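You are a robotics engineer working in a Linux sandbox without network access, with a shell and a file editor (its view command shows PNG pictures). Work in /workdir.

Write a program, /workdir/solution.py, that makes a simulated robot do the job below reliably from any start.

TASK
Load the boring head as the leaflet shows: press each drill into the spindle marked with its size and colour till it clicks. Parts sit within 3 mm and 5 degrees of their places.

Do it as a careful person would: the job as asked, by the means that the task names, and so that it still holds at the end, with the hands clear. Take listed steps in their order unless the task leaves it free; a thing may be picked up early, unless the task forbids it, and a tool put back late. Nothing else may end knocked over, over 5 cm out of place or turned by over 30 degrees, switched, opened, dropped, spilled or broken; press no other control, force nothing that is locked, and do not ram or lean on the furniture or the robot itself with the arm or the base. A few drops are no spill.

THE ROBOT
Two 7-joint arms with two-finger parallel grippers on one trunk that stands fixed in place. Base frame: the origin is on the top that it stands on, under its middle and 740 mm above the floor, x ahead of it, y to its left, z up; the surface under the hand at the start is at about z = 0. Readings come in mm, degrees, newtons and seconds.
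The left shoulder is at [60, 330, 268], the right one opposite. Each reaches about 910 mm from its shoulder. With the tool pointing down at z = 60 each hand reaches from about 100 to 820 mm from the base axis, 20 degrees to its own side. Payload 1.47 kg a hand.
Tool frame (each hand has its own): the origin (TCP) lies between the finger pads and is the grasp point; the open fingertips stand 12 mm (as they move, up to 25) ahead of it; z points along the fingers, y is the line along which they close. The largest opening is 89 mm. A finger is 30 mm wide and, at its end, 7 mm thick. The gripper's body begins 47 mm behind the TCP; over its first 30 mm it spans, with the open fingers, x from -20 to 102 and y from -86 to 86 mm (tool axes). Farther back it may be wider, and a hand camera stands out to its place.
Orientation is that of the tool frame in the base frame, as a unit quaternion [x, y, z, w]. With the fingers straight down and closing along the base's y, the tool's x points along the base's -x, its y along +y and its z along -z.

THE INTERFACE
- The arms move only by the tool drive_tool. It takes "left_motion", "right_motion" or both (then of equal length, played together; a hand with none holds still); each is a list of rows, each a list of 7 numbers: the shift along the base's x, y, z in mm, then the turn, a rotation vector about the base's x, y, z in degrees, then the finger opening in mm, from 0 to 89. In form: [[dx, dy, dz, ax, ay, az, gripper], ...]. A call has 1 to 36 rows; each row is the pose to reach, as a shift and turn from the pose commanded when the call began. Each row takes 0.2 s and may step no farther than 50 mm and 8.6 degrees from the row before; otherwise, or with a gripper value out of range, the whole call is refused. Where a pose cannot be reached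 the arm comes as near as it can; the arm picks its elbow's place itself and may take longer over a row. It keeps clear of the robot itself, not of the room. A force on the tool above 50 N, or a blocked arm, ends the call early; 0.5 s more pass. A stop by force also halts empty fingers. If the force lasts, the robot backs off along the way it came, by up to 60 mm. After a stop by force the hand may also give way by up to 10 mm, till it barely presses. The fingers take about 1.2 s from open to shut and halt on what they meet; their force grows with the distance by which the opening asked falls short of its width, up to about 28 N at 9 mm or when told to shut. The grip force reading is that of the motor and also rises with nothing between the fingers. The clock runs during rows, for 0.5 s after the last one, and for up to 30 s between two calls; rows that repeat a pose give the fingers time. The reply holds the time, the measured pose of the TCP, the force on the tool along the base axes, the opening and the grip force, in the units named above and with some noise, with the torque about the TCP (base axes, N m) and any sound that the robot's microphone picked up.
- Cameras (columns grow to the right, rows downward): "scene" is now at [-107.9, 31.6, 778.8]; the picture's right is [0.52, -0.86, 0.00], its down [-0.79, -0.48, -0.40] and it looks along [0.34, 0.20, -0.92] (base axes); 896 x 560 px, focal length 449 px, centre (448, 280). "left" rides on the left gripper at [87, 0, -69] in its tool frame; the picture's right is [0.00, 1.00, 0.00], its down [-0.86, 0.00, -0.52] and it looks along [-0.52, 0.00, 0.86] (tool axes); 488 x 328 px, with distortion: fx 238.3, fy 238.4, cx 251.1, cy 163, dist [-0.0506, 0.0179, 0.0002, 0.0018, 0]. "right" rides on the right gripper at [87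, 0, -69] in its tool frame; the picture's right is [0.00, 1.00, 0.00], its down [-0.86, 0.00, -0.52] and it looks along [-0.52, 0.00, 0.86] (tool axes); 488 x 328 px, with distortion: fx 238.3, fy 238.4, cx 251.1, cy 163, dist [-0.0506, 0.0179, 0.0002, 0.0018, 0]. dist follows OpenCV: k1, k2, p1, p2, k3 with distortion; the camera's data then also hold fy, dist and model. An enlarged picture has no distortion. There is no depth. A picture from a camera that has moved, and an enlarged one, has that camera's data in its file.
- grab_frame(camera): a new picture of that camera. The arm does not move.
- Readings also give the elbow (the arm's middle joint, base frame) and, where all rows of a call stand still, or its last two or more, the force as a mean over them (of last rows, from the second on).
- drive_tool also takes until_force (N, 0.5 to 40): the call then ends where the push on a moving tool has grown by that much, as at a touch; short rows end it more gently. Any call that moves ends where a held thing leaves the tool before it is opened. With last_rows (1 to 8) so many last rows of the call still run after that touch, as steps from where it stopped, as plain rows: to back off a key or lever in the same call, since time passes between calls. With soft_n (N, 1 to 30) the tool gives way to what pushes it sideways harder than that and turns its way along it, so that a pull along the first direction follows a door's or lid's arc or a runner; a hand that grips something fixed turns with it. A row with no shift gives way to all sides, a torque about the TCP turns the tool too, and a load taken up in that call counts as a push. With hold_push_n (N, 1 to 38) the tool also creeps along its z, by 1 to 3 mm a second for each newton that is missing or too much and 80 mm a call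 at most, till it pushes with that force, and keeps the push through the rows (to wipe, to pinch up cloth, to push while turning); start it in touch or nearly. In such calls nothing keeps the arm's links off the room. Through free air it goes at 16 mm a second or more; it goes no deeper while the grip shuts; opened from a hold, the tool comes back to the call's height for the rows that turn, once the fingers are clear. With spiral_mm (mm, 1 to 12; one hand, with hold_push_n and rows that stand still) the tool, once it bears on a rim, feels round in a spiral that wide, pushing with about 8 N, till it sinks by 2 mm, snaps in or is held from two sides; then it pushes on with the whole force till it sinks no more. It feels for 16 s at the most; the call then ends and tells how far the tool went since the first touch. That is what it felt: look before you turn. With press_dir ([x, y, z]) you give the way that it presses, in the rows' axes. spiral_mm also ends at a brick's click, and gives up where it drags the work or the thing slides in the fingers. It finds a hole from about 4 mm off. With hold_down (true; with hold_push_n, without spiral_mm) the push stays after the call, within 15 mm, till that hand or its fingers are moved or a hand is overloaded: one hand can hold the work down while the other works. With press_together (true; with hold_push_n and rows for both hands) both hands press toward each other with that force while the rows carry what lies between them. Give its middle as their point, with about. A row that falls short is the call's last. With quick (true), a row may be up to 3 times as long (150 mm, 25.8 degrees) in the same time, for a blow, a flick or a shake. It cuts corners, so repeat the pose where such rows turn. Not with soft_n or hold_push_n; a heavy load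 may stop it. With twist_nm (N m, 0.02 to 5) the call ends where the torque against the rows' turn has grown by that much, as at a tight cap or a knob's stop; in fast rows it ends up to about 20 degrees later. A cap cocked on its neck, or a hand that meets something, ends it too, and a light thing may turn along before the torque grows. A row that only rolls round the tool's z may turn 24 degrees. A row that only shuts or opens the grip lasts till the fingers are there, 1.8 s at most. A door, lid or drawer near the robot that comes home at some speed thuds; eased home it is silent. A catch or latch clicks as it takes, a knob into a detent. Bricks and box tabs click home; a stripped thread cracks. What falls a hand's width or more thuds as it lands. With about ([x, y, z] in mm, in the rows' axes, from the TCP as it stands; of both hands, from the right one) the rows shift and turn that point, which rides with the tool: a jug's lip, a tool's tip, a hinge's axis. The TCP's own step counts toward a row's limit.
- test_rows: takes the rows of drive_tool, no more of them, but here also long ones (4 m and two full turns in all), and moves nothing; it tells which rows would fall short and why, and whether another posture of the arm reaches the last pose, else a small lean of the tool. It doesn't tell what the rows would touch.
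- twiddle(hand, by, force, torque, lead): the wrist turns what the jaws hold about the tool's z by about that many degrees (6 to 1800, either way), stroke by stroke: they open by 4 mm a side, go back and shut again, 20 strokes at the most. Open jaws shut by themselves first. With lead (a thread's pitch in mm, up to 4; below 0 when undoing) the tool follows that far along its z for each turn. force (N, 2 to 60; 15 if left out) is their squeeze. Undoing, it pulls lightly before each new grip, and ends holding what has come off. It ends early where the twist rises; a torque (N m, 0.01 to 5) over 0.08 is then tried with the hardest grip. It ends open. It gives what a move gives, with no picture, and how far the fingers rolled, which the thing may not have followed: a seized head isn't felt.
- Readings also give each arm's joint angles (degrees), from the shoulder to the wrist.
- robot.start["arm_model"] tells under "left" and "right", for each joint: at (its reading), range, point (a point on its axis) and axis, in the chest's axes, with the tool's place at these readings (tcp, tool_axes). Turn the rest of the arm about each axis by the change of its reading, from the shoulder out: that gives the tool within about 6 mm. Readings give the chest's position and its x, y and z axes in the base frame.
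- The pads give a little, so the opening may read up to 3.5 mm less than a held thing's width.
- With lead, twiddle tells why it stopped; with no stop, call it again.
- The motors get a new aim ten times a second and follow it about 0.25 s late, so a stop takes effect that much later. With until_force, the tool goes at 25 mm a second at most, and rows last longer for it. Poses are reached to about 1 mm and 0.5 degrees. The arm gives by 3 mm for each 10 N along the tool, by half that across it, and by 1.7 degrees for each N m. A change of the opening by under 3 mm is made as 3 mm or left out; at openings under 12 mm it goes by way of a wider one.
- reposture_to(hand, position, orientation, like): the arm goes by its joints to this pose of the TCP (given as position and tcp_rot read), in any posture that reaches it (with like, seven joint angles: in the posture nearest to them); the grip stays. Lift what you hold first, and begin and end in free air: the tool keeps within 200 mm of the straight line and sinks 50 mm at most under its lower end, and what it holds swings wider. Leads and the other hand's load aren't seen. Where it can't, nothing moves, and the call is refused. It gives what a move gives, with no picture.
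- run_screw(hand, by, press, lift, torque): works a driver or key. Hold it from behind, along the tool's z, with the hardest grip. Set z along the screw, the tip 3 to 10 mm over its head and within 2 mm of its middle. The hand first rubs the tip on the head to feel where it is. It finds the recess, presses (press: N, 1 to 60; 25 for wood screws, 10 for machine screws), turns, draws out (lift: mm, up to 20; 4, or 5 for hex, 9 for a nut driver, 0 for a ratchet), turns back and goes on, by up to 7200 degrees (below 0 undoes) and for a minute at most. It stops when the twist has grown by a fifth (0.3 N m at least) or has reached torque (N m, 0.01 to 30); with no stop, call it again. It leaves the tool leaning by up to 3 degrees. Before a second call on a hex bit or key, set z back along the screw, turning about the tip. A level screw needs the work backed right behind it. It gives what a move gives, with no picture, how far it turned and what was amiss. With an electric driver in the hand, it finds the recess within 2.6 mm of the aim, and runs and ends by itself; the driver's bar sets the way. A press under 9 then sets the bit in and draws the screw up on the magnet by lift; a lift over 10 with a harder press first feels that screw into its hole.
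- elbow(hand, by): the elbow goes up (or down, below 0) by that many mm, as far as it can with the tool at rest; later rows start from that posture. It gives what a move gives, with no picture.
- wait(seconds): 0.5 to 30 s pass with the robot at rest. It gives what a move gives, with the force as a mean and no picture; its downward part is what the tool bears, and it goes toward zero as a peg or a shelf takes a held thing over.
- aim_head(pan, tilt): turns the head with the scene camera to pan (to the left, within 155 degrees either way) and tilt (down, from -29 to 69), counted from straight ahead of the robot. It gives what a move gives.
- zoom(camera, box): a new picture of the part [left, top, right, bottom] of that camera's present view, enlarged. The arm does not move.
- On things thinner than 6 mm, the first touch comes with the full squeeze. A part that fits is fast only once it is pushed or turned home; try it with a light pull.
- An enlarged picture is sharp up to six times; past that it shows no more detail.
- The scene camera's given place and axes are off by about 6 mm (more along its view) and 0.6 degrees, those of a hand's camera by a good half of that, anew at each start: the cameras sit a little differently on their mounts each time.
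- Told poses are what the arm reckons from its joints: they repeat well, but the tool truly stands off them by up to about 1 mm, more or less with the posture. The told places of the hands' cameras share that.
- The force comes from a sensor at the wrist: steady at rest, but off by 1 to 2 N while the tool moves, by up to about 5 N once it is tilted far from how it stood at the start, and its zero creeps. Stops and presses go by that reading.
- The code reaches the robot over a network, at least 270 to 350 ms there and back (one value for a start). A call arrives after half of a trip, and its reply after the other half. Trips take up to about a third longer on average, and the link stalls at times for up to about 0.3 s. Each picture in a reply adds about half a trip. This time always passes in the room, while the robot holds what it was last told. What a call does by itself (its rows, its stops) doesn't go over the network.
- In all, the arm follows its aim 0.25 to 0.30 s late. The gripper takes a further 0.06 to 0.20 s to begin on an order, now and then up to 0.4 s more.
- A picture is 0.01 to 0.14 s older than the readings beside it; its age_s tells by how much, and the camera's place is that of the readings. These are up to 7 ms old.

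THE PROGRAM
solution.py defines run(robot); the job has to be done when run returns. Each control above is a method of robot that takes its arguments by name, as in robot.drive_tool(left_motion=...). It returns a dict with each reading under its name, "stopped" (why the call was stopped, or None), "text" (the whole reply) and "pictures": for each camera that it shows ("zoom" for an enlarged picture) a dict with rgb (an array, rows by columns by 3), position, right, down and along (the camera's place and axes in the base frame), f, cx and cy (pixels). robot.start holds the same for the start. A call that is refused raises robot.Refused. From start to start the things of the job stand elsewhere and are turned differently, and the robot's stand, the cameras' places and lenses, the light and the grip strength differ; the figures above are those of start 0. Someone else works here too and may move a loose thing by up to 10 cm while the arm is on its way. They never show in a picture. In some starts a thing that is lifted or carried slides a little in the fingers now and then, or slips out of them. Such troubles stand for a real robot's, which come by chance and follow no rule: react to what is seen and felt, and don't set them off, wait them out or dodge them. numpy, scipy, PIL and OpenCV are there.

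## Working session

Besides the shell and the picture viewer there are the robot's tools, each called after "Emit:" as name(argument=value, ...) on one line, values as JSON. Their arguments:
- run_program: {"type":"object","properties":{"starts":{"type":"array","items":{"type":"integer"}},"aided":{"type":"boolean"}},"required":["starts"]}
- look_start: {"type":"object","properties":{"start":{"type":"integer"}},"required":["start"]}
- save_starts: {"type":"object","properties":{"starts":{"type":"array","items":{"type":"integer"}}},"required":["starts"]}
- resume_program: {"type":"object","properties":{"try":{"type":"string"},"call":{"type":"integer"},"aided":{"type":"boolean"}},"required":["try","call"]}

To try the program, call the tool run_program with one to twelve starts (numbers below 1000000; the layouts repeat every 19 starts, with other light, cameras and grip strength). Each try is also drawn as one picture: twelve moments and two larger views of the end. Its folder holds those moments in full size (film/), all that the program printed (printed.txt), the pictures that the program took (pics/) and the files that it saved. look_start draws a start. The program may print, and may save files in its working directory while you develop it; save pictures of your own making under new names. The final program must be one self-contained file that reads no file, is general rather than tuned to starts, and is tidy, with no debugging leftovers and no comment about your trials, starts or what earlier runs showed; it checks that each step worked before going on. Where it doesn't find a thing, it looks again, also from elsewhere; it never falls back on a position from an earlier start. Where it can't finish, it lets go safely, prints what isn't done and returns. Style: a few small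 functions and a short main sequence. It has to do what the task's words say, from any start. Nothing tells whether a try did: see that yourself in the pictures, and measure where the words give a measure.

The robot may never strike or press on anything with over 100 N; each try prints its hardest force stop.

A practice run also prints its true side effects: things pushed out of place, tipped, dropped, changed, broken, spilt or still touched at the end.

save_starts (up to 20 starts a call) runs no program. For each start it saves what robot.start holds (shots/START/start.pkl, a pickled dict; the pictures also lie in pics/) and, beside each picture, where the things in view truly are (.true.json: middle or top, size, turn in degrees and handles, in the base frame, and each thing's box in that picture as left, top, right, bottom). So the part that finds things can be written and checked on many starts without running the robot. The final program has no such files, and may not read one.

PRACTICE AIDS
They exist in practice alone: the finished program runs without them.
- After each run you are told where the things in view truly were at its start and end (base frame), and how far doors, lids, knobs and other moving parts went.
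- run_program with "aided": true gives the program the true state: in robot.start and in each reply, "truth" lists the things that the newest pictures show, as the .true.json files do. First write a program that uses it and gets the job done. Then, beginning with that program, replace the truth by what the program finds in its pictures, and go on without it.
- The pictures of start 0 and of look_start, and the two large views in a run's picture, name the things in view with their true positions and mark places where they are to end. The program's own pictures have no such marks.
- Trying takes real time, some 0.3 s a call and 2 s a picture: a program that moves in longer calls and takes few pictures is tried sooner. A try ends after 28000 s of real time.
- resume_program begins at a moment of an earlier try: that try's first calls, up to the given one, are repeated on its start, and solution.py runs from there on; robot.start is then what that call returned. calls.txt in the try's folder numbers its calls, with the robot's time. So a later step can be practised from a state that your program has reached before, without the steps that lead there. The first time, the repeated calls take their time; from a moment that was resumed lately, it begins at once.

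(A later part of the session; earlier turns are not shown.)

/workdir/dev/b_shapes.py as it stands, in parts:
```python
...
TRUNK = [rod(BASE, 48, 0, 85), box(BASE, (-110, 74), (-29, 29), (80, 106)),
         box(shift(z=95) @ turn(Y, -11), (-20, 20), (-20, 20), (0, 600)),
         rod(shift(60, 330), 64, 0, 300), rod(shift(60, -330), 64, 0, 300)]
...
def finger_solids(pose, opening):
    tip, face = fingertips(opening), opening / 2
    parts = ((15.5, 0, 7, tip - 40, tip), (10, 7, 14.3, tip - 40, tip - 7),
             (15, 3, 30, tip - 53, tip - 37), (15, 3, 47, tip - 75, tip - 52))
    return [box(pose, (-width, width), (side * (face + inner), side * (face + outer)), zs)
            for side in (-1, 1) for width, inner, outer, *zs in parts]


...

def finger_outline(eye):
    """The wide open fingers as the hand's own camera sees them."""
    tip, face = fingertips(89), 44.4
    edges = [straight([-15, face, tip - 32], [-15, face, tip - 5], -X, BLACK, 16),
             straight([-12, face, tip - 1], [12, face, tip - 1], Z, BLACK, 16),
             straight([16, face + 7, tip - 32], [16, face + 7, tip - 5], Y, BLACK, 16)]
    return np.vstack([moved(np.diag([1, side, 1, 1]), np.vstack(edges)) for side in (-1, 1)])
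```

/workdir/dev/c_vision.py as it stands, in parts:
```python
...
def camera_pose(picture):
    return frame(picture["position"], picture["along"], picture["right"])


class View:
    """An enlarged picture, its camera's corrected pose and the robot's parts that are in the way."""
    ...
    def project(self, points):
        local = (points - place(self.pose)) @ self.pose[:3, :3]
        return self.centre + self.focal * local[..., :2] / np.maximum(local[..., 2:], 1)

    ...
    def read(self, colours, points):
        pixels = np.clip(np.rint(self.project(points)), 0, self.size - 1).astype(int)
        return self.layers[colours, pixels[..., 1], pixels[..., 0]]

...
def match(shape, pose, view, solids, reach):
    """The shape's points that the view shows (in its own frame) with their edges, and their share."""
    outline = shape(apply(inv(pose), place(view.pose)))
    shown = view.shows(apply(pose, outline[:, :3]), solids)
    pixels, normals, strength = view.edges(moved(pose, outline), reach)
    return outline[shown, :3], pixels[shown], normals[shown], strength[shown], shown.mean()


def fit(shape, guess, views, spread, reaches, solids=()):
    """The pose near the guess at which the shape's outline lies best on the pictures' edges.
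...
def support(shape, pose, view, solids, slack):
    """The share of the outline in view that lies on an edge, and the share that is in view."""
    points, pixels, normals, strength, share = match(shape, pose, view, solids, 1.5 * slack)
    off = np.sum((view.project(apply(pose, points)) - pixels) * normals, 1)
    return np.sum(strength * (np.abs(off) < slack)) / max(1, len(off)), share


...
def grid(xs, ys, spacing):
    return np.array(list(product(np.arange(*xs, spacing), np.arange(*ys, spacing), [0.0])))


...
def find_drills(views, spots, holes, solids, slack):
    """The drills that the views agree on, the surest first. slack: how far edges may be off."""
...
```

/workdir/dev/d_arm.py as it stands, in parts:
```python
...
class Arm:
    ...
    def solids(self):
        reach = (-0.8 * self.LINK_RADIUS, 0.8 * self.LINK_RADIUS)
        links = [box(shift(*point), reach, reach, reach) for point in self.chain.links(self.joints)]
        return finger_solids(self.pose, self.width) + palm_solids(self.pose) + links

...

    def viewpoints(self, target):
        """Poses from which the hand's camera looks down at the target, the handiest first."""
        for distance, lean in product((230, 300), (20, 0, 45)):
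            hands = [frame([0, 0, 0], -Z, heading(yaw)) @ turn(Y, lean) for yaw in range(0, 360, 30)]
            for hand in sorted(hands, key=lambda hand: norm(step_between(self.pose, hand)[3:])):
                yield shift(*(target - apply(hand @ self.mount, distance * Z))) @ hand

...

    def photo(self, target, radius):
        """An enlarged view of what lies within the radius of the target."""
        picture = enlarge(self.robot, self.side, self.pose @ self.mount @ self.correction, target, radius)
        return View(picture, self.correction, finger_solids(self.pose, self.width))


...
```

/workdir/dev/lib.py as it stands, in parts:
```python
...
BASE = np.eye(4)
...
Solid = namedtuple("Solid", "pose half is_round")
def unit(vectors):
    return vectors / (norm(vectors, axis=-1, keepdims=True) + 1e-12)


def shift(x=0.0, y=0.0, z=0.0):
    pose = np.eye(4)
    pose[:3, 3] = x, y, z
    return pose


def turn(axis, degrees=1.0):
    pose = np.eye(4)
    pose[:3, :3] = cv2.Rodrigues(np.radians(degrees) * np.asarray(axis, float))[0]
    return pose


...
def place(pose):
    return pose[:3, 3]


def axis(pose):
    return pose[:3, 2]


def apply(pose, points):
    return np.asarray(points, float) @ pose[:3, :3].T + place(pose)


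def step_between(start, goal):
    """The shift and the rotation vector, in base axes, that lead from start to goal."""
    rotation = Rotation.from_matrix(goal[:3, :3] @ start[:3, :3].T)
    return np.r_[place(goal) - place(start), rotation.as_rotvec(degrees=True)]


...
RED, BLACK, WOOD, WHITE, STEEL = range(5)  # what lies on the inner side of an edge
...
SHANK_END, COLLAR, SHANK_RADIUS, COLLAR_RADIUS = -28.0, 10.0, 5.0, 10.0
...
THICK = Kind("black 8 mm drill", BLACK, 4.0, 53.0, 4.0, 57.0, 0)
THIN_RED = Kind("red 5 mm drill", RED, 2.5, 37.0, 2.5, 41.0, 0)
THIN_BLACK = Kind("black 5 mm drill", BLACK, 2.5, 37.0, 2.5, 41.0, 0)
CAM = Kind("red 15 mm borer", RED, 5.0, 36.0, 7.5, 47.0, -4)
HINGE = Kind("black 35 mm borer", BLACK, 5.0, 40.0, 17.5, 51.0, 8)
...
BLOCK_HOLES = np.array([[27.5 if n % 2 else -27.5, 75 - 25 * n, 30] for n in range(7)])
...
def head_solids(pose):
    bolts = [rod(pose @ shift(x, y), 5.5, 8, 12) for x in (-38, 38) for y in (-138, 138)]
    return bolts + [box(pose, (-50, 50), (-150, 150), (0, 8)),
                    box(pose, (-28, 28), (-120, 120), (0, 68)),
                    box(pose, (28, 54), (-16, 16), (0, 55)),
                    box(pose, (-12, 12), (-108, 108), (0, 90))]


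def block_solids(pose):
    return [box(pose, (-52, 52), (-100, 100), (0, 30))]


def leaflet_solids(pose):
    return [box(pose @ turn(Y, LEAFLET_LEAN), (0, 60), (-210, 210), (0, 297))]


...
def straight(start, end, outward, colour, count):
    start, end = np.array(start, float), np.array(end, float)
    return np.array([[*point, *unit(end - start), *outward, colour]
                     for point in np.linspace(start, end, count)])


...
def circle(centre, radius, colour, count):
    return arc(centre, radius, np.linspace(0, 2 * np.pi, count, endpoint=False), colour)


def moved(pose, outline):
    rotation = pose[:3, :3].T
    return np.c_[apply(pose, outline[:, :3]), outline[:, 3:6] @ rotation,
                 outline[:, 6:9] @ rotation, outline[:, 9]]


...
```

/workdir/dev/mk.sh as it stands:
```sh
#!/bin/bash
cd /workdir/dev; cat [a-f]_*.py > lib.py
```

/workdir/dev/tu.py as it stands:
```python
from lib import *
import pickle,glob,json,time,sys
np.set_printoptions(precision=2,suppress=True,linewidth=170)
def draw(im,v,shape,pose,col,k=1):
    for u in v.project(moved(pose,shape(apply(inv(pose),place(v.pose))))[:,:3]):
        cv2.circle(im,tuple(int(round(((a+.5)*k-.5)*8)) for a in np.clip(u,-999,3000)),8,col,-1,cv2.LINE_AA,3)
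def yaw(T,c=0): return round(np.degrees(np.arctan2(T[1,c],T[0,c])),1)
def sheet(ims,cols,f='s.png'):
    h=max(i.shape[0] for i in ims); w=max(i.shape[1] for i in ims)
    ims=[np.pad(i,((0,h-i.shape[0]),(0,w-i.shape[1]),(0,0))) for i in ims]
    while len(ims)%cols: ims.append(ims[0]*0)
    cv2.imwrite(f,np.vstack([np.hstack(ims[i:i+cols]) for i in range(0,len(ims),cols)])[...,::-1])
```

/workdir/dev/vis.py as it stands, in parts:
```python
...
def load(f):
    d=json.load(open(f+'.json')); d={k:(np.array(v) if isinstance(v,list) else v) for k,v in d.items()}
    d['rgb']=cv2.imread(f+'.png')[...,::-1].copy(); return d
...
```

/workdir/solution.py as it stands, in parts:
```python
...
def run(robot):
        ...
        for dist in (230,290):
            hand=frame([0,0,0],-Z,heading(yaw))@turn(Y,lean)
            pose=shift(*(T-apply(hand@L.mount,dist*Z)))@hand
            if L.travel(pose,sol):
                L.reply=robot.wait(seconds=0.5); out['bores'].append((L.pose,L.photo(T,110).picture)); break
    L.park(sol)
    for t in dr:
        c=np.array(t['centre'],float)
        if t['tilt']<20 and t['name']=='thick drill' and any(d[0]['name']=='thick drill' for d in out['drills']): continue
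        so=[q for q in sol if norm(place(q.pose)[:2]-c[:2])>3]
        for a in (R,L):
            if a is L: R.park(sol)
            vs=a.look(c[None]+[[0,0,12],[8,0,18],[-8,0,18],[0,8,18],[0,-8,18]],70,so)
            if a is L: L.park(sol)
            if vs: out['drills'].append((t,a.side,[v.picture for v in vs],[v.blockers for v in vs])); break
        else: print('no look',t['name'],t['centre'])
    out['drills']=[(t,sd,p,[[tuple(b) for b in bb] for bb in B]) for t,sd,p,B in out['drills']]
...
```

View /workdir/dev/s.png

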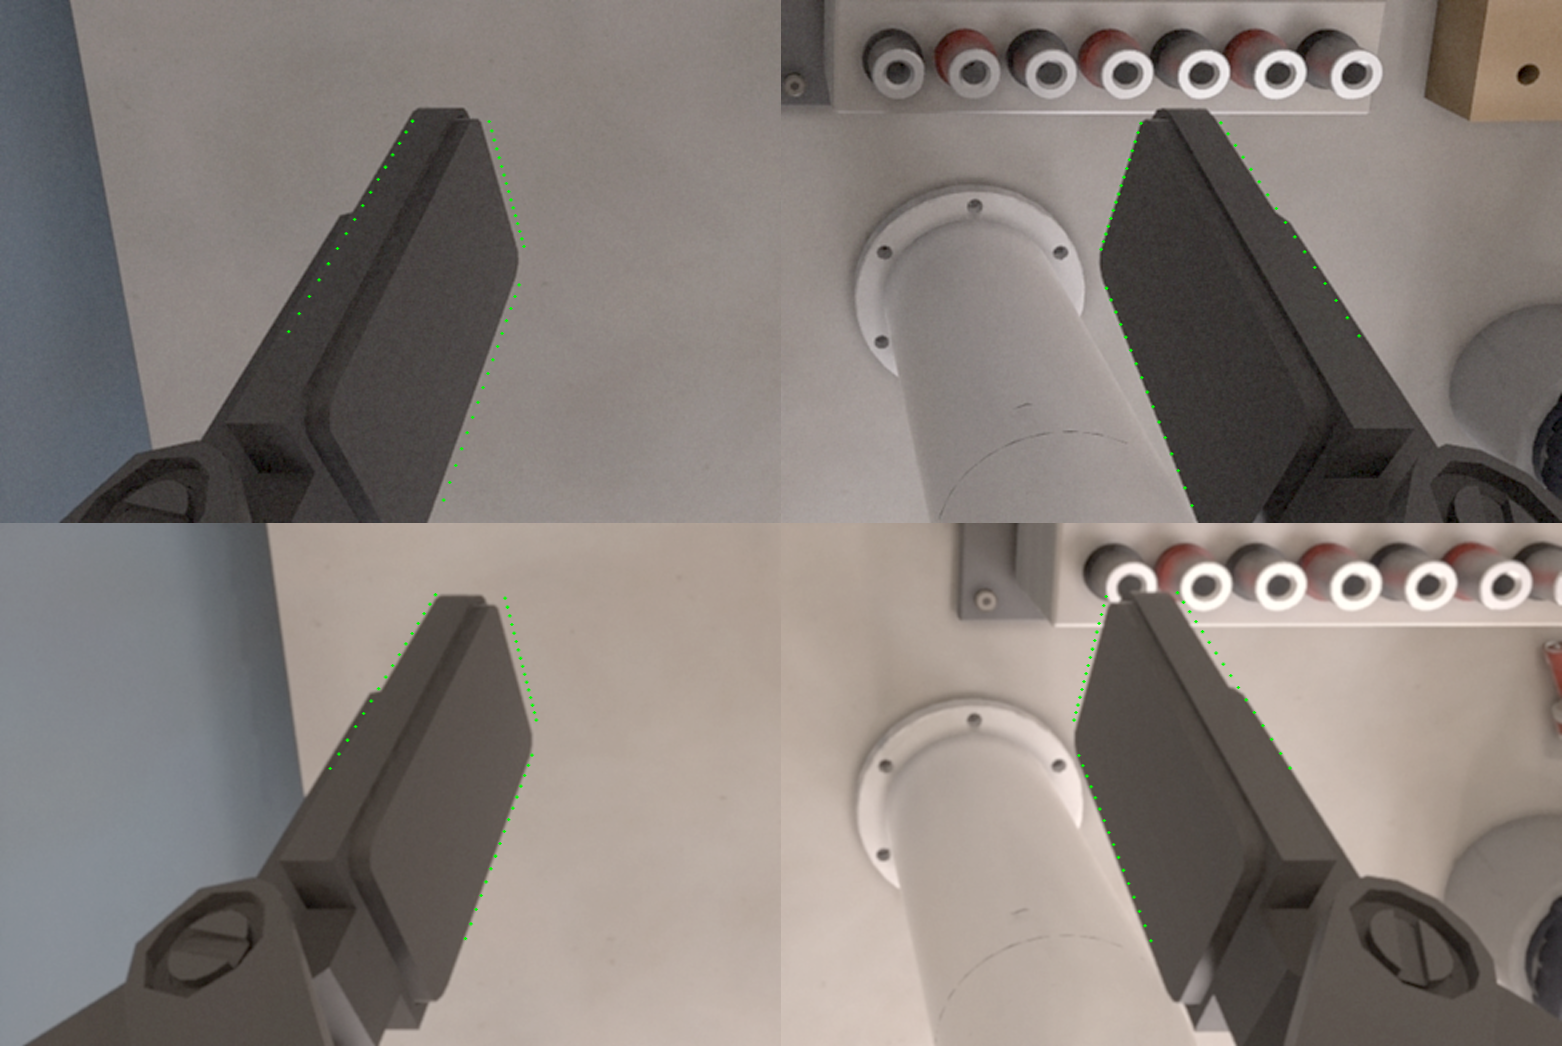

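```bash
cd /workdir/dev; cat > cal3.py <<'E'
from tu import *
res=pickle.load(open('cal2.pkl','rb'))
def P(x): return shift(*x[:3])@turn(x[3:6])
def shape(g):
    a,face,b,c,t,d,e,f=g
    edges = [straight([-a, face, -20], [-a, face, 7], -X, BLACK, 16),
             straight([-12, face, b], [12, face, b], Z, BLACK, 16),
             straight([c, face + 3, t], [c, face + 6, t], Z, BLACK, 8),
             straight([c, d, -4], [c, d, 10], Y, BLACK, 8),
             straight([e, f, -22], [e, f, 0], Y, BLACK, 16)]
    o=np.vstack([moved(np.diag([1, side, 1, 1]), np.vstack(edges)) for side in (-1, 1)])
    return lambda eye:o
g0=np.array([15,44.4,11.1,16,12.1,51.4,10,55.5]); g=g0.copy()
D=[]
for f in res:
    d=pickle.load(open(f,'rb')); D.append((d['left'],step_between(BASE,res[f][0]),d['right']))
def calib(pose,pics,g):
    vs=[View(p,BASE,[]) for p in pics]
    seen=fit(shape(g),pose,vs,[4,4,4,.4,.4,.4],(9,5,3,1.5,.8,.4))
    cam=camera_pose(pics[0]); return inv(cam)@pose@inv(seen)@cam,[round(support(shape(g),seen,v,[],.15)[0],2) for v in vs]
for it in range(3):
    xs=[];M=[]
    for (pose,pics),m,_ in D:
        C,s=calib(pose,pics,g); xs.append(step_between(BASE,C)); vs=[View(p,C,[]) for p in pics]
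        M.append([(v,match(shape(g),pose,v,[],1.5 if it==0 else .5)) for v in vs])
    def err(x):
        e=[(x[:8]-g0)/1]; o=shape(x[:8])(0)[:,:3]; o0=shape(g)(0)[:,:3]
        for i,((pose,pics),m,_) in enumerate(D):
            y=x[8+6*i:14+6*i]; e.append((y-m)/[.5,.5,.5,.15,.15,.15])
            for j,(v,(pts,px,n,s,_)) in enumerate(M[i]):
                v.pose=camera_pose(v.picture)@P(y)
                k=np.argmin(norm(pts[:,None]-o0,axis=2),1)
                e.append(s*np.sum((v.project(apply(pose,o[k]))-px)*n,1)/.1)
        return np.concatenate(e)
    r=least_squares(err,np.r_[g,np.ravel(xs)],loss='soft_l1',max_nfev=12); g=r.x[:8]; print(g,np.median(abs(r.fun))*.1)
E=[]
for (pose,pics),m,R in D:
    C,s=calib(pose,pics,g); E.append(step_between(BASE,C)-m); CR,sr=calib(*R,g); print(E[-1],np.array(s),step_between(BASE,CR),np.array(sr))
print(np.mean(E,0),np.std(E,0))
E
time python3 cal3.py
```

```text
[14.61 44.2  10.43 15.6   9.99 51.22  8.02 57.74] 0.03318563606810231
[15.02 44.56 10.34 15.76  9.05 51.38  7.72 58.31] 0.025313072750773616
[15.05 44.54 10.21 15.58  8.99 51.46  7.7  58.27] 0.025161428068574035
[ 0.52  0.87 -0.03  0.13  0.02  0.04] [0.97 0.97] [ 1.86 -3.6  -4.18  0.13  0.25  0.23] [0.97 0.97]
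[ 0.31 -1.31  0.43 -0.26  0.03  0.07] [0.97 0.95] [-0.88  1.   -5.89  0.39 -0.31  0.3 ] [0.97 0.97]
[-0.64 -0.59  0.22  0.02  0.15  0.05] [0.97 0.97] [-0.92  0.29 -1.13  0.16  0.18 -0.13] [0.97 0.97]
[-0.31 -1.15  0.08 -0.21 -0.04  0.11] [0.97 0.97] [ 1.22  5.39 10.57  0.54  0.07  0.15] [0.98 0.97]
[-0.05 -0.53  0.18 -0.11 -0.04  0.07] [0.97 0.97] [-0.58 -0.3   1.65  0.69 -0.25  0.24] [0.97 0.97]
[ 0.08 -0.34  0.13 -0.07 -0.13  0.14] [0.97 0.97] [-1.25 -1.56 -5.73  0.25 -0.06 -0.19] [0.97 0.97]
[-0.37 -0.01 -0.47 -0.09  0.23  0.15] [0.97 0.97] [-0.71 -2.4  -2.41  0.09 -0.32 -0.15] [0.97 0.8 ]
[ 0.41  1.03 -0.37  0.13 -0.07  0.1 ] [0.97 0.97] [ 1.4   6.78 -1.84  0.2  -0.12  0.1 ] [0.97 0.97]
[-0.18 -0.59 -0.27 -0.09  0.14  0.11] [0.97 0.97] [ 3.37  0.84  3.99  0.46 -0.08 -0.32] [0.97 0.86]
[ 0.91  0.56  0.25  0.1  -0.13  0.03] [0.97 0.97] [ 0.73  0.39  5.31  0.18 -0.4  -0.27] [0.97 0.97]
[-0.2  -0.34 -0.36 -0.1   0.09 -0.02] [0.97 0.97] [ 2.22  1.12  4.11  0.18  0.08 -0.05] [0.97 0.85]
[ 0.56 -0.31  0.41 -0.01 -0.14 -0.02] [0.97 0.97] [-0.75 -1.77 -5.79  0.04  0.12  0.11] [0.97 0.97]
[ 0.81  0.14  0.41 -0.07 -0.09  0.05] [0.97 0.97] [-0.22  2.84 -2.3   0.42  0.23 -0.01] [0.94 0.84]
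[-0.54  0.13  0.68  0.1   0.07 -0.02] [0.97 0.94] [ 1.12 -2.99 -0.14  0.37 -0.12  0.09] [0.94 0.75]
[-0.17 -0.06  0.01  0.04  0.12  0.09] [0.97 0.98] [-1.59 -0.26 -2.22  0.28  0.18 -0.27] [0.97 0.97]
[ 0.22  0.02  0.16  0.05 -0.06  0.11] [0.97 0.97] [-0.8  -1.57  2.28  0.28 -0.42 -0.13] [0.97 0.97]
[-0.38 -1.17  0.15 -0.32  0.21  0.09] [0.97 0.97] [ 2.12 -2.08 -4.24  0.34  0.12  0.18] [0.97 0.97]
[-0.05  0.65 -0.7   0.27  0.05 -0.04] [0.97 0.97] [ 1.24 -0.53  0.41  0.42 -0.26  0.16] [0.97 0.97]
[ 0.05 -0.17  0.05 -0.03  0.02  0.06] [0.44 0.66 0.35 0.14 0.11 0.05]
real	1m2.262s
user	1m4.511s
sys	0m0.348s
```

```bash
cd /workdir/dev; python3 - <<'E'
s=open('b_shapes.py').read()
i=s.index('def finger_outline'); 
s=s[:i]+'''def finger_outline(eye):
    """The wide open fingers, in the tool's frame, as the hand's own camera sees them."""
    edges = [straight([-15.05, 44.55, -20], [-15.05, 44.55, 6], -X, BLACK, 16),
             straight([-11, 44.55, 10.2], [11, 44.55, 10.2], Z, BLACK, 16),
             straight([15.6, 47.5, 9], [15.6, 50.5, 9], Z, BLACK, 8),
             straight([15.6, 51.45, -4], [15.6, 51.45, 7], Y, BLACK, 8),
             straight([7.7, 58.25, -22], [7.7, 58.25, -1], Y, BLACK, 16)]
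    return np.vstack([moved(np.diag([1, side, 1, 1]), np.vstack(edges)) for side in (-1, 1)])


'''
open('b_shapes.py','w').write(s)
s=open('d_arm.py').read()
s=s.replace('''    def viewpoints(self, target):''','''    def calibrate(self):
        """Find how the camera truly sits, from where it sees the open fingers; True if it saw them."""
        self.correction = BASE
        views = [self.photo(apply(self.pose, [0, 48 * side, -5]), 30, blockers=[]) for side in (-1, 1)]
        seen = fit(finger_outline, self.pose, views, [4, 4, 4, 0.4, 0.4, 0.4], (9, 5, 3, 1.5, 0.8, 0.4))
        if min(support(finger_outline, seen, view, [], 0.15)[0] for view in views) < 0.7:
            return False
        self.correction = inv(views[0].pose) @ self.pose @ inv(seen) @ views[0].pose
        return True

    def viewpoints(self, target):''')
s=s.replace('''    def photo(self, target, radius):''','''    def photo(self, target, radius, blockers=None):''')
s=s.replace('''        return View(picture, self.correction, finger_solids(self.pose, self.width))''','''        if blockers is None:
            blockers = [*TRUNK, *finger_solids(self.pose, self.width), *self.other.solids()]
        return View(picture, self.correction, blockers)''')
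open('d_arm.py','w').write(s)
E
./mk.sh
cat > prep.py <<'E'
from tu import *
out={}
for f in sorted(glob.glob('../runs/01[12]_*/d.pkl')):
    d=pickle.load(open(f,'rb')); n=int(f.split('start')[1][:2]); C={}
    for sd in ('left','right'):
        pose,pics=d[sd]; vs=[View(p,BASE,[]) for p in pics]
        seen=fit(finger_outline,pose,vs,[4,4,4,.4,.4,.4],(9,5,3,1.5,.8,.4)); C[sd]=inv(vs[0].pose)@pose@inv(seen)@vs[0].pose
    hd=d['found'][1]
    hd=shift(220,340) if hd is None else shift(round((hd[0,3]-20)/50)*50+20,round((hd[1,3]-40)/50)*50+40)
    T={t['name']:t for t in d['start']['truth']+d['truth']}; b=T['drill block']; l=T['boring head leaflet']
    d.update(C=C,head=hd,block=shift(*b['centre'][:2])@turn(Z,b['yaw']+90),leaflet=shift(*l['centre'][:2])@turn(Z,l['yaw']+90)@shift(-96))
    print(n,step_between(d['leaflet'],d['found'][0]),step_between(d['block'],d['found'][2]))
    out[n]=d
pickle.dump(out,open('all.pkl','wb'))
ims=[x[2][0]['rgb'] for n in (39,40,43,46) for x in out[n]['drills'][1:5]]
sheet([cv2.resize(i,None,fx=.85,fy=.85) for i in ims],4)
E
python3 prep.py
```

```text
38 [-7.43 -8.07  4.43  0.    0.   -1.14] [-10.    -8.    -3.55   0.     0.    -0.09]
39 [-0.09  7.3   2.67  0.    0.   -0.79] [ -0.75   4.6  -11.16   0.     0.     0.3 ]
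40 [ 5.21  0.83 -1.67  0.    0.   -1.49] [  3.55   1.56 -13.2    0.     0.     0.06]
41 [ 0.74  4.97 12.31  0.    0.   -1.73] [0.57 5.04 2.87 0.   0.   0.42]
42 [-13.7    9.02   5.52   0.     0.    -1.63] [-13.76   5.58  -1.22   0.     0.     0.6 ]
43 [ 9.97 10.04  7.52  0.    0.   -0.11] [ 5.63  9.17 -1.35  0.    0.    0.47]
44 [13.43 -5.63 16.66  0.    0.    0.11] [ 5.15 -4.77  8.74  0.    0.   -0.06]
45 [ 0.22 -2.27 13.7   0.    0.   -0.87] [-7.15 -2.56  6.81  0.    0.   -0.17]
46 [12.95  1.96  8.39  0.    0.    1.46] [13.19  1.93 -2.24  0.    0.    0.37]
47 [ 4.3  -7.74  9.67  0.    0.   -0.81] [-3.68 -3.75 -0.66  0.    0.   -0.4 ]
48 [ 6.23  2.16 25.25  0.    0.    0.02] [ 4.29  2.08 12.43  0.    0.    0.28]
49 [14.43  0.84 12.73  0.    0.   -0.44] [13.7  -0.04  3.23  0.    0.    0.53]
50 [-2.62 -0.32 22.64  0.    0.   -0.1 ] [-4.58 -2.94 12.66  0.    0.    0.  ]
51 [ 4.68  7.4  11.43  0.    0.   -0.14] [ 1.28  3.9  -1.79  0.    0.    0.33]
52 [-6.23  3.35 15.39  0.    0.   -0.83] [-7.97  2.41  6.87  0.    0.    0.74]
53 [ 0.32  0.71  3.87  0.    0.   -1.45] [ 1.01  1.52 -8.72  0.    0.   -0.04]
54 [ 3.15 -1.82 17.98  0.    0.   -0.87] [ 0.65 -3.01 10.16  0.    0.    0.28]
55 [-2.5   3.33 17.97  0.    0.   -1.25] [-3.98  3.31  7.38  0.    0.    0.3 ]
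56 [-4.16 -2.31  8.82  0.    0.    0.11] [-5.7  -2.58 -1.21  0.    0.    0.58]
```

View /workdir/dev/s.png

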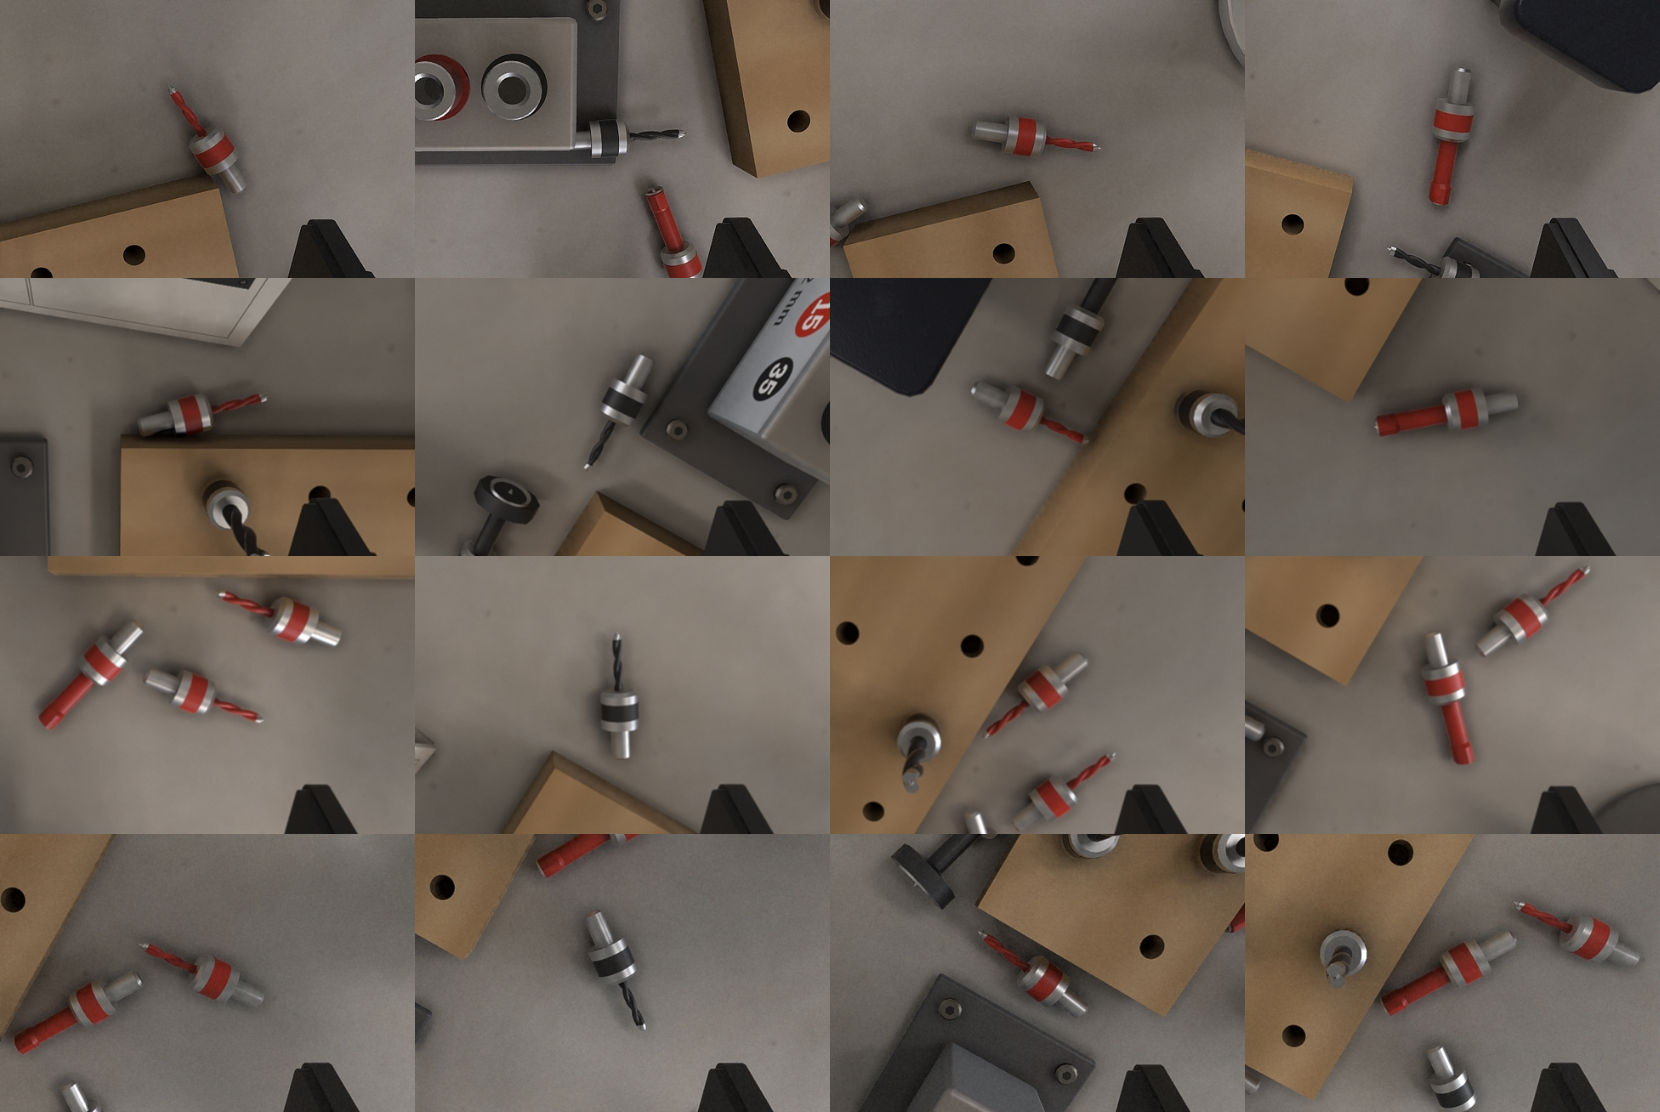

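```bash
cd /workdir/dev; cat > t3.py <<'E'
import os; os.environ['OMP_NUM_THREADS']='1'; os.environ['OPENBLAS_NUM_THREADS']='1'
from tu import *
from multiprocessing import Pool
A=pickle.load(open('all.pkl','rb'))
NM={THICK:'thick drill',THIN_RED:'thin drill',THIN_BLACK:'thin drill',CAM:'cam borer',HINGE:'hinge borer'}
def mid(x): return apply(x.pose,Z*(x.kind.tip+SHANK_END)/2)
def one(n):
    d=A[n]; out=[]; T=[t for t in d['truth'] if t['name'] in NM.values()]
    sol=head_solids(d['head'])+block_solids(d['block'])
    for k,(t,sd,pics,B) in enumerate(d['drills']):
        vs=[View(p,d['C'][sd],TRUNK+leaflet_solids(d['leaflet'])+[Solid(*s) for s in b]) for p,b in zip(pics,B)]
        c=t['centre']; t0=time.time()
        ds=find_drills(vs,grid((c[0]-120,c[0]+120),(c[1]-120,c[1]+120),2.5),apply(d['block'],BLOCK_HOLES),sol,.6)
        R=[]
        for x in ds:
            e=min((mid(x)-u['centre'] for u in T if u['name']==NM[x.kind]),key=norm); R.append((x,e,norm(mid(x)-c)<4))
        out.append((n,k,t,R,time.time()-t0))
    return out
if __name__=='__main__':
    res=sum(Pool(2).map(one,list(A)),[]); pickle.dump(res,open('t3.pkl','wb')); E={};ims=[]
    for n,k,t,R,dt in res:
        tg=[(x,e) for x,e,i in R if i and norm(e)<4]; bad=[(x.kind.name[:8],round(float(x.score),2),round(float(norm(e)))) for x,e,i in R if norm(e)>=3]
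        for x,e in tg: E.setdefault(x.kind.name,[]).append(np.r_[e,e@axis(x.pose),x.score])
        if not tg or bad or tg[0][0].score<.7:
            print(n,k,t['name'],[round(float(x.score),2) for x,e in tg],'bad',bad)
            if not tg or tg[0][0].score<.6 or any(b[1]>.55 for b in bad):
                _,sd,pics,B=A[n]['drills'][k]
                for p in pics:
                    v=View(p,A[n]['C'][sd],[]); im=p['rgb'].copy(); cv2.putText(im,f'{n} {k}',(5,20),0,.6,(255,255,0))
                    for x,e,i in R: draw(im,v,x.outline,x.pose,(0,255,0) if norm(e)<3 else (255,0,255))
                    ims.append(im)
    for k,v in E.items(): print(k,len(v),np.mean(v,0),np.std(v,0),np.min(v,0)[-1])
    print(np.mean([r[-1] for r in res]),len(ims))
    if ims: sheet(ims[:16],4)
E
time python3 t3.py
```

```text
38 0 thick drill [0.75] bad [('black 8 ', 0.8, 131), ('black 5 ', 0.59, 35)]
39 0 thick drill [0.83] bad [('black 5 ', 0.63, 113), ('black 5 ', 0.47, 45)]
39 1 thin drill [1.0] bad [('black 8 ', 0.42, 149)]
39 2 thin drill [0.95] bad [('red 15 m', 0.46, 13)]
39 3 thin drill [1.0] bad [('black 8 ', 0.48, 142), ('black 5 ', 0.45, 45)]
40 1 thin drill [1.0] bad [('black 5 ', 0.57, 14), ('black 5 ', 0.5, 30)]
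40 2 thin drill [1.0] bad [('black 35', 0.53, 25)]
41 0 thick drill [0.73] bad [('black 35', 0.4, 34)]
42 1 thin drill [1.0] bad [('black 8 ', 0.5, 53)]
42 3 thin drill [1.0] bad [('black 8 ', 0.72, 187), ('red 15 m', 0.53, 23), ('black 8 ', 0.43, 46)]
42 4 cam borer [1.0] bad [('black 5 ', 0.55, 118), ('black 8 ', 0.51, 154)]
42 5 hinge borer [0.96] bad [('black 8 ', 0.48, 147), ('black 5 ', 0.4, 177)]
43 0 thick drill [0.73] bad [('red 5 mm', 0.74, 9), ('black 5 ', 0.42, 161), ('red 5 mm', 0.41, 25)]
43 4 cam borer [0.87] bad [('black 5 ', 0.42, 163)]
43 5 hinge borer [] bad [('black 5 ', 0.82, 176)]
44 1 thin drill [1.0] bad [('black 5 ', 0.4, 68)]
44 3 thin drill [0.87] bad [('red 5 mm', 0.47, 16), ('black 5 ', 0.45, 64), ('black 8 ', 0.4, 142)]
45 1 thin drill [1.0] bad [('black 8 ', 0.93, 91), ('black 35', 0.78, 87), ('black 5 ', 0.52, 42), ('black 35', 0.49, 39)]
45 4 cam borer [0.87] bad [('black 35', 0.45, 26)]
45 5 hinge borer [0.93] bad [('red 5 mm', 0.5, 191), ('black 35', 0.41, 35)]
46 0 thick drill [0.75] bad [('black 35', 0.68, 200), ('red 5 mm', 0.55, 21), ('black 5 ', 0.53, 80), ('black 5 ', 0.5, 25)]
46 3 thin drill [0.97] bad [('red 5 mm', 0.48, 19), ('black 35', 0.46, 19)]
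46 4 cam borer [0.88] bad [('black 35', 0.85, 201)]
47 0 thick drill [0.73] bad [('black 8 ', 0.54, 92), ('black 35', 0.49, 28), ('black 8 ', 0.49, 71), ('black 5 ', 0.48, 22), ('black 5 ', 0.44, 130)]
47 5 hinge borer [1.0] bad [('black 8 ', 0.66, 90), ('black 5 ', 0.45, 98)]
48 0 thick drill [0.8] bad [('black 8 ', 0.49, 59)]
48 2 thin drill [0.97] bad [('black 5 ', 0.42, 22)]
49 0 thick drill [0.76] bad [('black 5 ', 0.5, 21), ('red 5 mm', 0.49, 23)]
49 1 thin drill [1.0] bad [('black 5 ', 0.58, 93), ('black 8 ', 0.46, 153), ('red 5 mm', 0.45, 25)]
49 2 thin drill [0.97] bad [('black 35', 0.64, 169), ('red 15 m', 0.53, 198), ('black 5 ', 0.5, 19), ('black 8 ', 0.45, 63), ('black 5 ', 0.44, 38)]
49 3 thin drill [1.0] bad [('red 5 mm', 0.47, 25)]
49 4 cam borer [0.87] bad [('black 8 ', 0.98, 163)]
49 5 hinge borer [0.98] bad [('black 8 ', 0.47, 161), ('black 5 ', 0.41, 176)]
50 0 thick drill [0.83] bad [('black 5 ', 0.6, 70), ('black 5 ', 0.57, 118), ('red 5 mm', 0.46, 22)]
50 3 thin drill [1.0] bad [('black 5 ', 0.4, 117)]
51 0 thick drill [0.78] bad [('black 5 ', 0.44, 30)]
51 1 thin drill [0.85] bad [('black 5 ', 0.55, 78), ('red 15 m', 0.48, 13)]
52 0 thick drill [0.7] bad [('red 15 m', 0.7, 20), ('black 5 ', 0.69, 128), ('black 5 ', 0.6, 23), ('black 5 ', 0.47, 104)]
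52 2 thin drill [0.92] bad [('black 5 ', 0.65, 22), ('red 15 m', 0.51, 24), ('black 8 ', 0.42, 42)]
52 4 cam borer [0.95] bad [('black 35', 0.53, 171)]
52 5 hinge borer [] bad [('black 8 ', 0.77, 172), ('red 15 m', 0.46, 18), ('black 35', 0.4, 76)]
55 2 thin drill [1.0] bad [('black 35', 0.88, 4), ('black 8 ', 0.53, 155)]
55 5 hinge borer [1.0] bad [('red 5 mm', 0.45, 21)]
56 0 thick drill [0.79] bad [('black 5 ', 0.47, 138), ('black 5 ', 0.4, 167)]
56 2 thin drill [1.0] bad [('red 5 mm', 0.49, 60)]
56 5 hinge borer [0.88] bad [('black 5 ', 0.46, 160)]
black 8 mm drill 18 [ 0.04  0.08 -0.1  -0.1   0.77] [0.49 0.53 0.55 0.55 0.04] 0.6992170214653015
red 5 mm drill 36 [-0.03  0.03  0.73  0.1   0.99] [0.54 0.66 0.61 0.55 0.03] 0.8499903678894043
red 15 mm borer 18 [-0.01 -0.08  0.22 -0.12  0.88] [0.65 0.5  0.53 0.64 0.03] 0.8524855971336365
black 35 mm borer 16 [-0.11  0.02  0.41  0.1   0.95] [0.74 0.4  0.48 0.61 0.04] 0.8498883843421936
black 5 mm drill 17 [-0.2  -0.21  0.63  0.39  0.98] [0.6  0.67 0.45 0.32 0.02] 0.9214831590652466
3.624760868393372 36
real	3m21.123s
user	6m26.434s
sys	0m2.326s
```

View /workdir/dev/s.png

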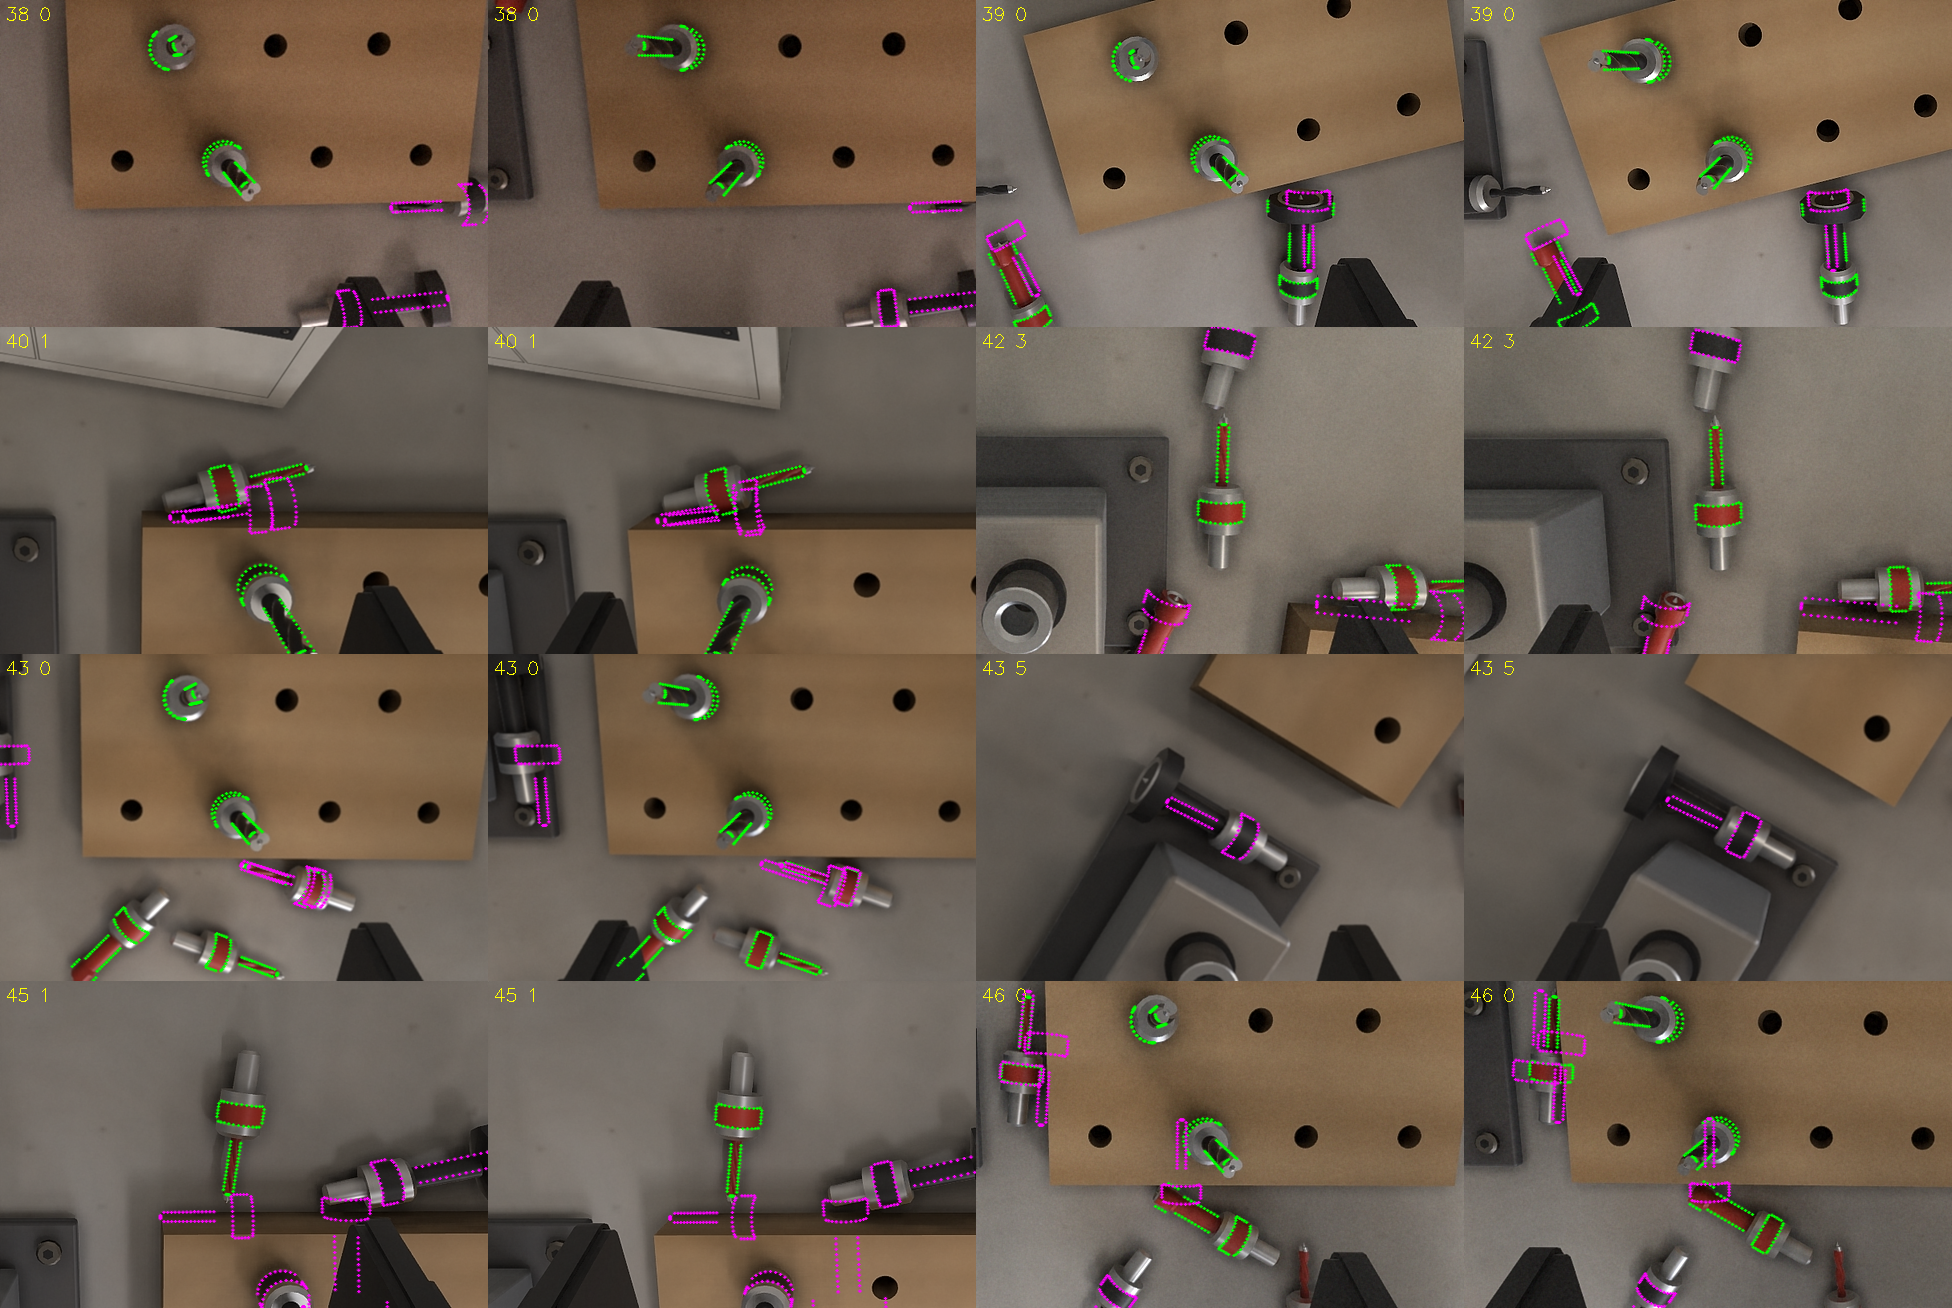

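```bash
cd /workdir/dev; cat > t4.py <<'E'
from t3 import *
res=pickle.load(open('t3.pkl','rb')); G={}
for n,k,t,R,dt in res:
    for x,e,i in R:
        if i and norm(e)<3:
            _,sd,pics,B=A[n]['drills'][k]
            for p in pics:
                v=View(p,A[n]['C'][sd],[]); eye=apply(inv(x.pose),place(v.pose)); sl=(eye[2]-45)/norm(eye[:2])
                s=unit(np.cross(Z,eye)); a,b=np.meshgrid(np.arange(-32,64,1/6),np.arange(-21,21,1/6))
                px=v.project(apply(x.pose,a[...,None]*Z+b[...,None]*s)).astype('f4')
                im=cv2.remap(p['rgb'],px[...,0],px[...,1],cv2.INTER_CUBIC); im=(255*(im/255.)**.6).astype('u1')
                for q in range(-30,64,5):
                    for r in range(-20,21,5): cv2.circle(im,((q+32)*6,(r+21)*6),1,(0,255,255) if q%10==0 else (255,255,0),-1)
                cv2.putText(im,f'{sl:.2f}',(5,20),0,.6,(255,255,0))
                G.setdefault(x.kind,[]).append((abs(sl),im))
sheet([i for k in (HINGE,CAM,THIN_BLACK,THICK) for _,i in sorted(G[k],key=lambda p:p[0])[:3]],3)
E
python3 t4.py
```

```text
(no output)
```

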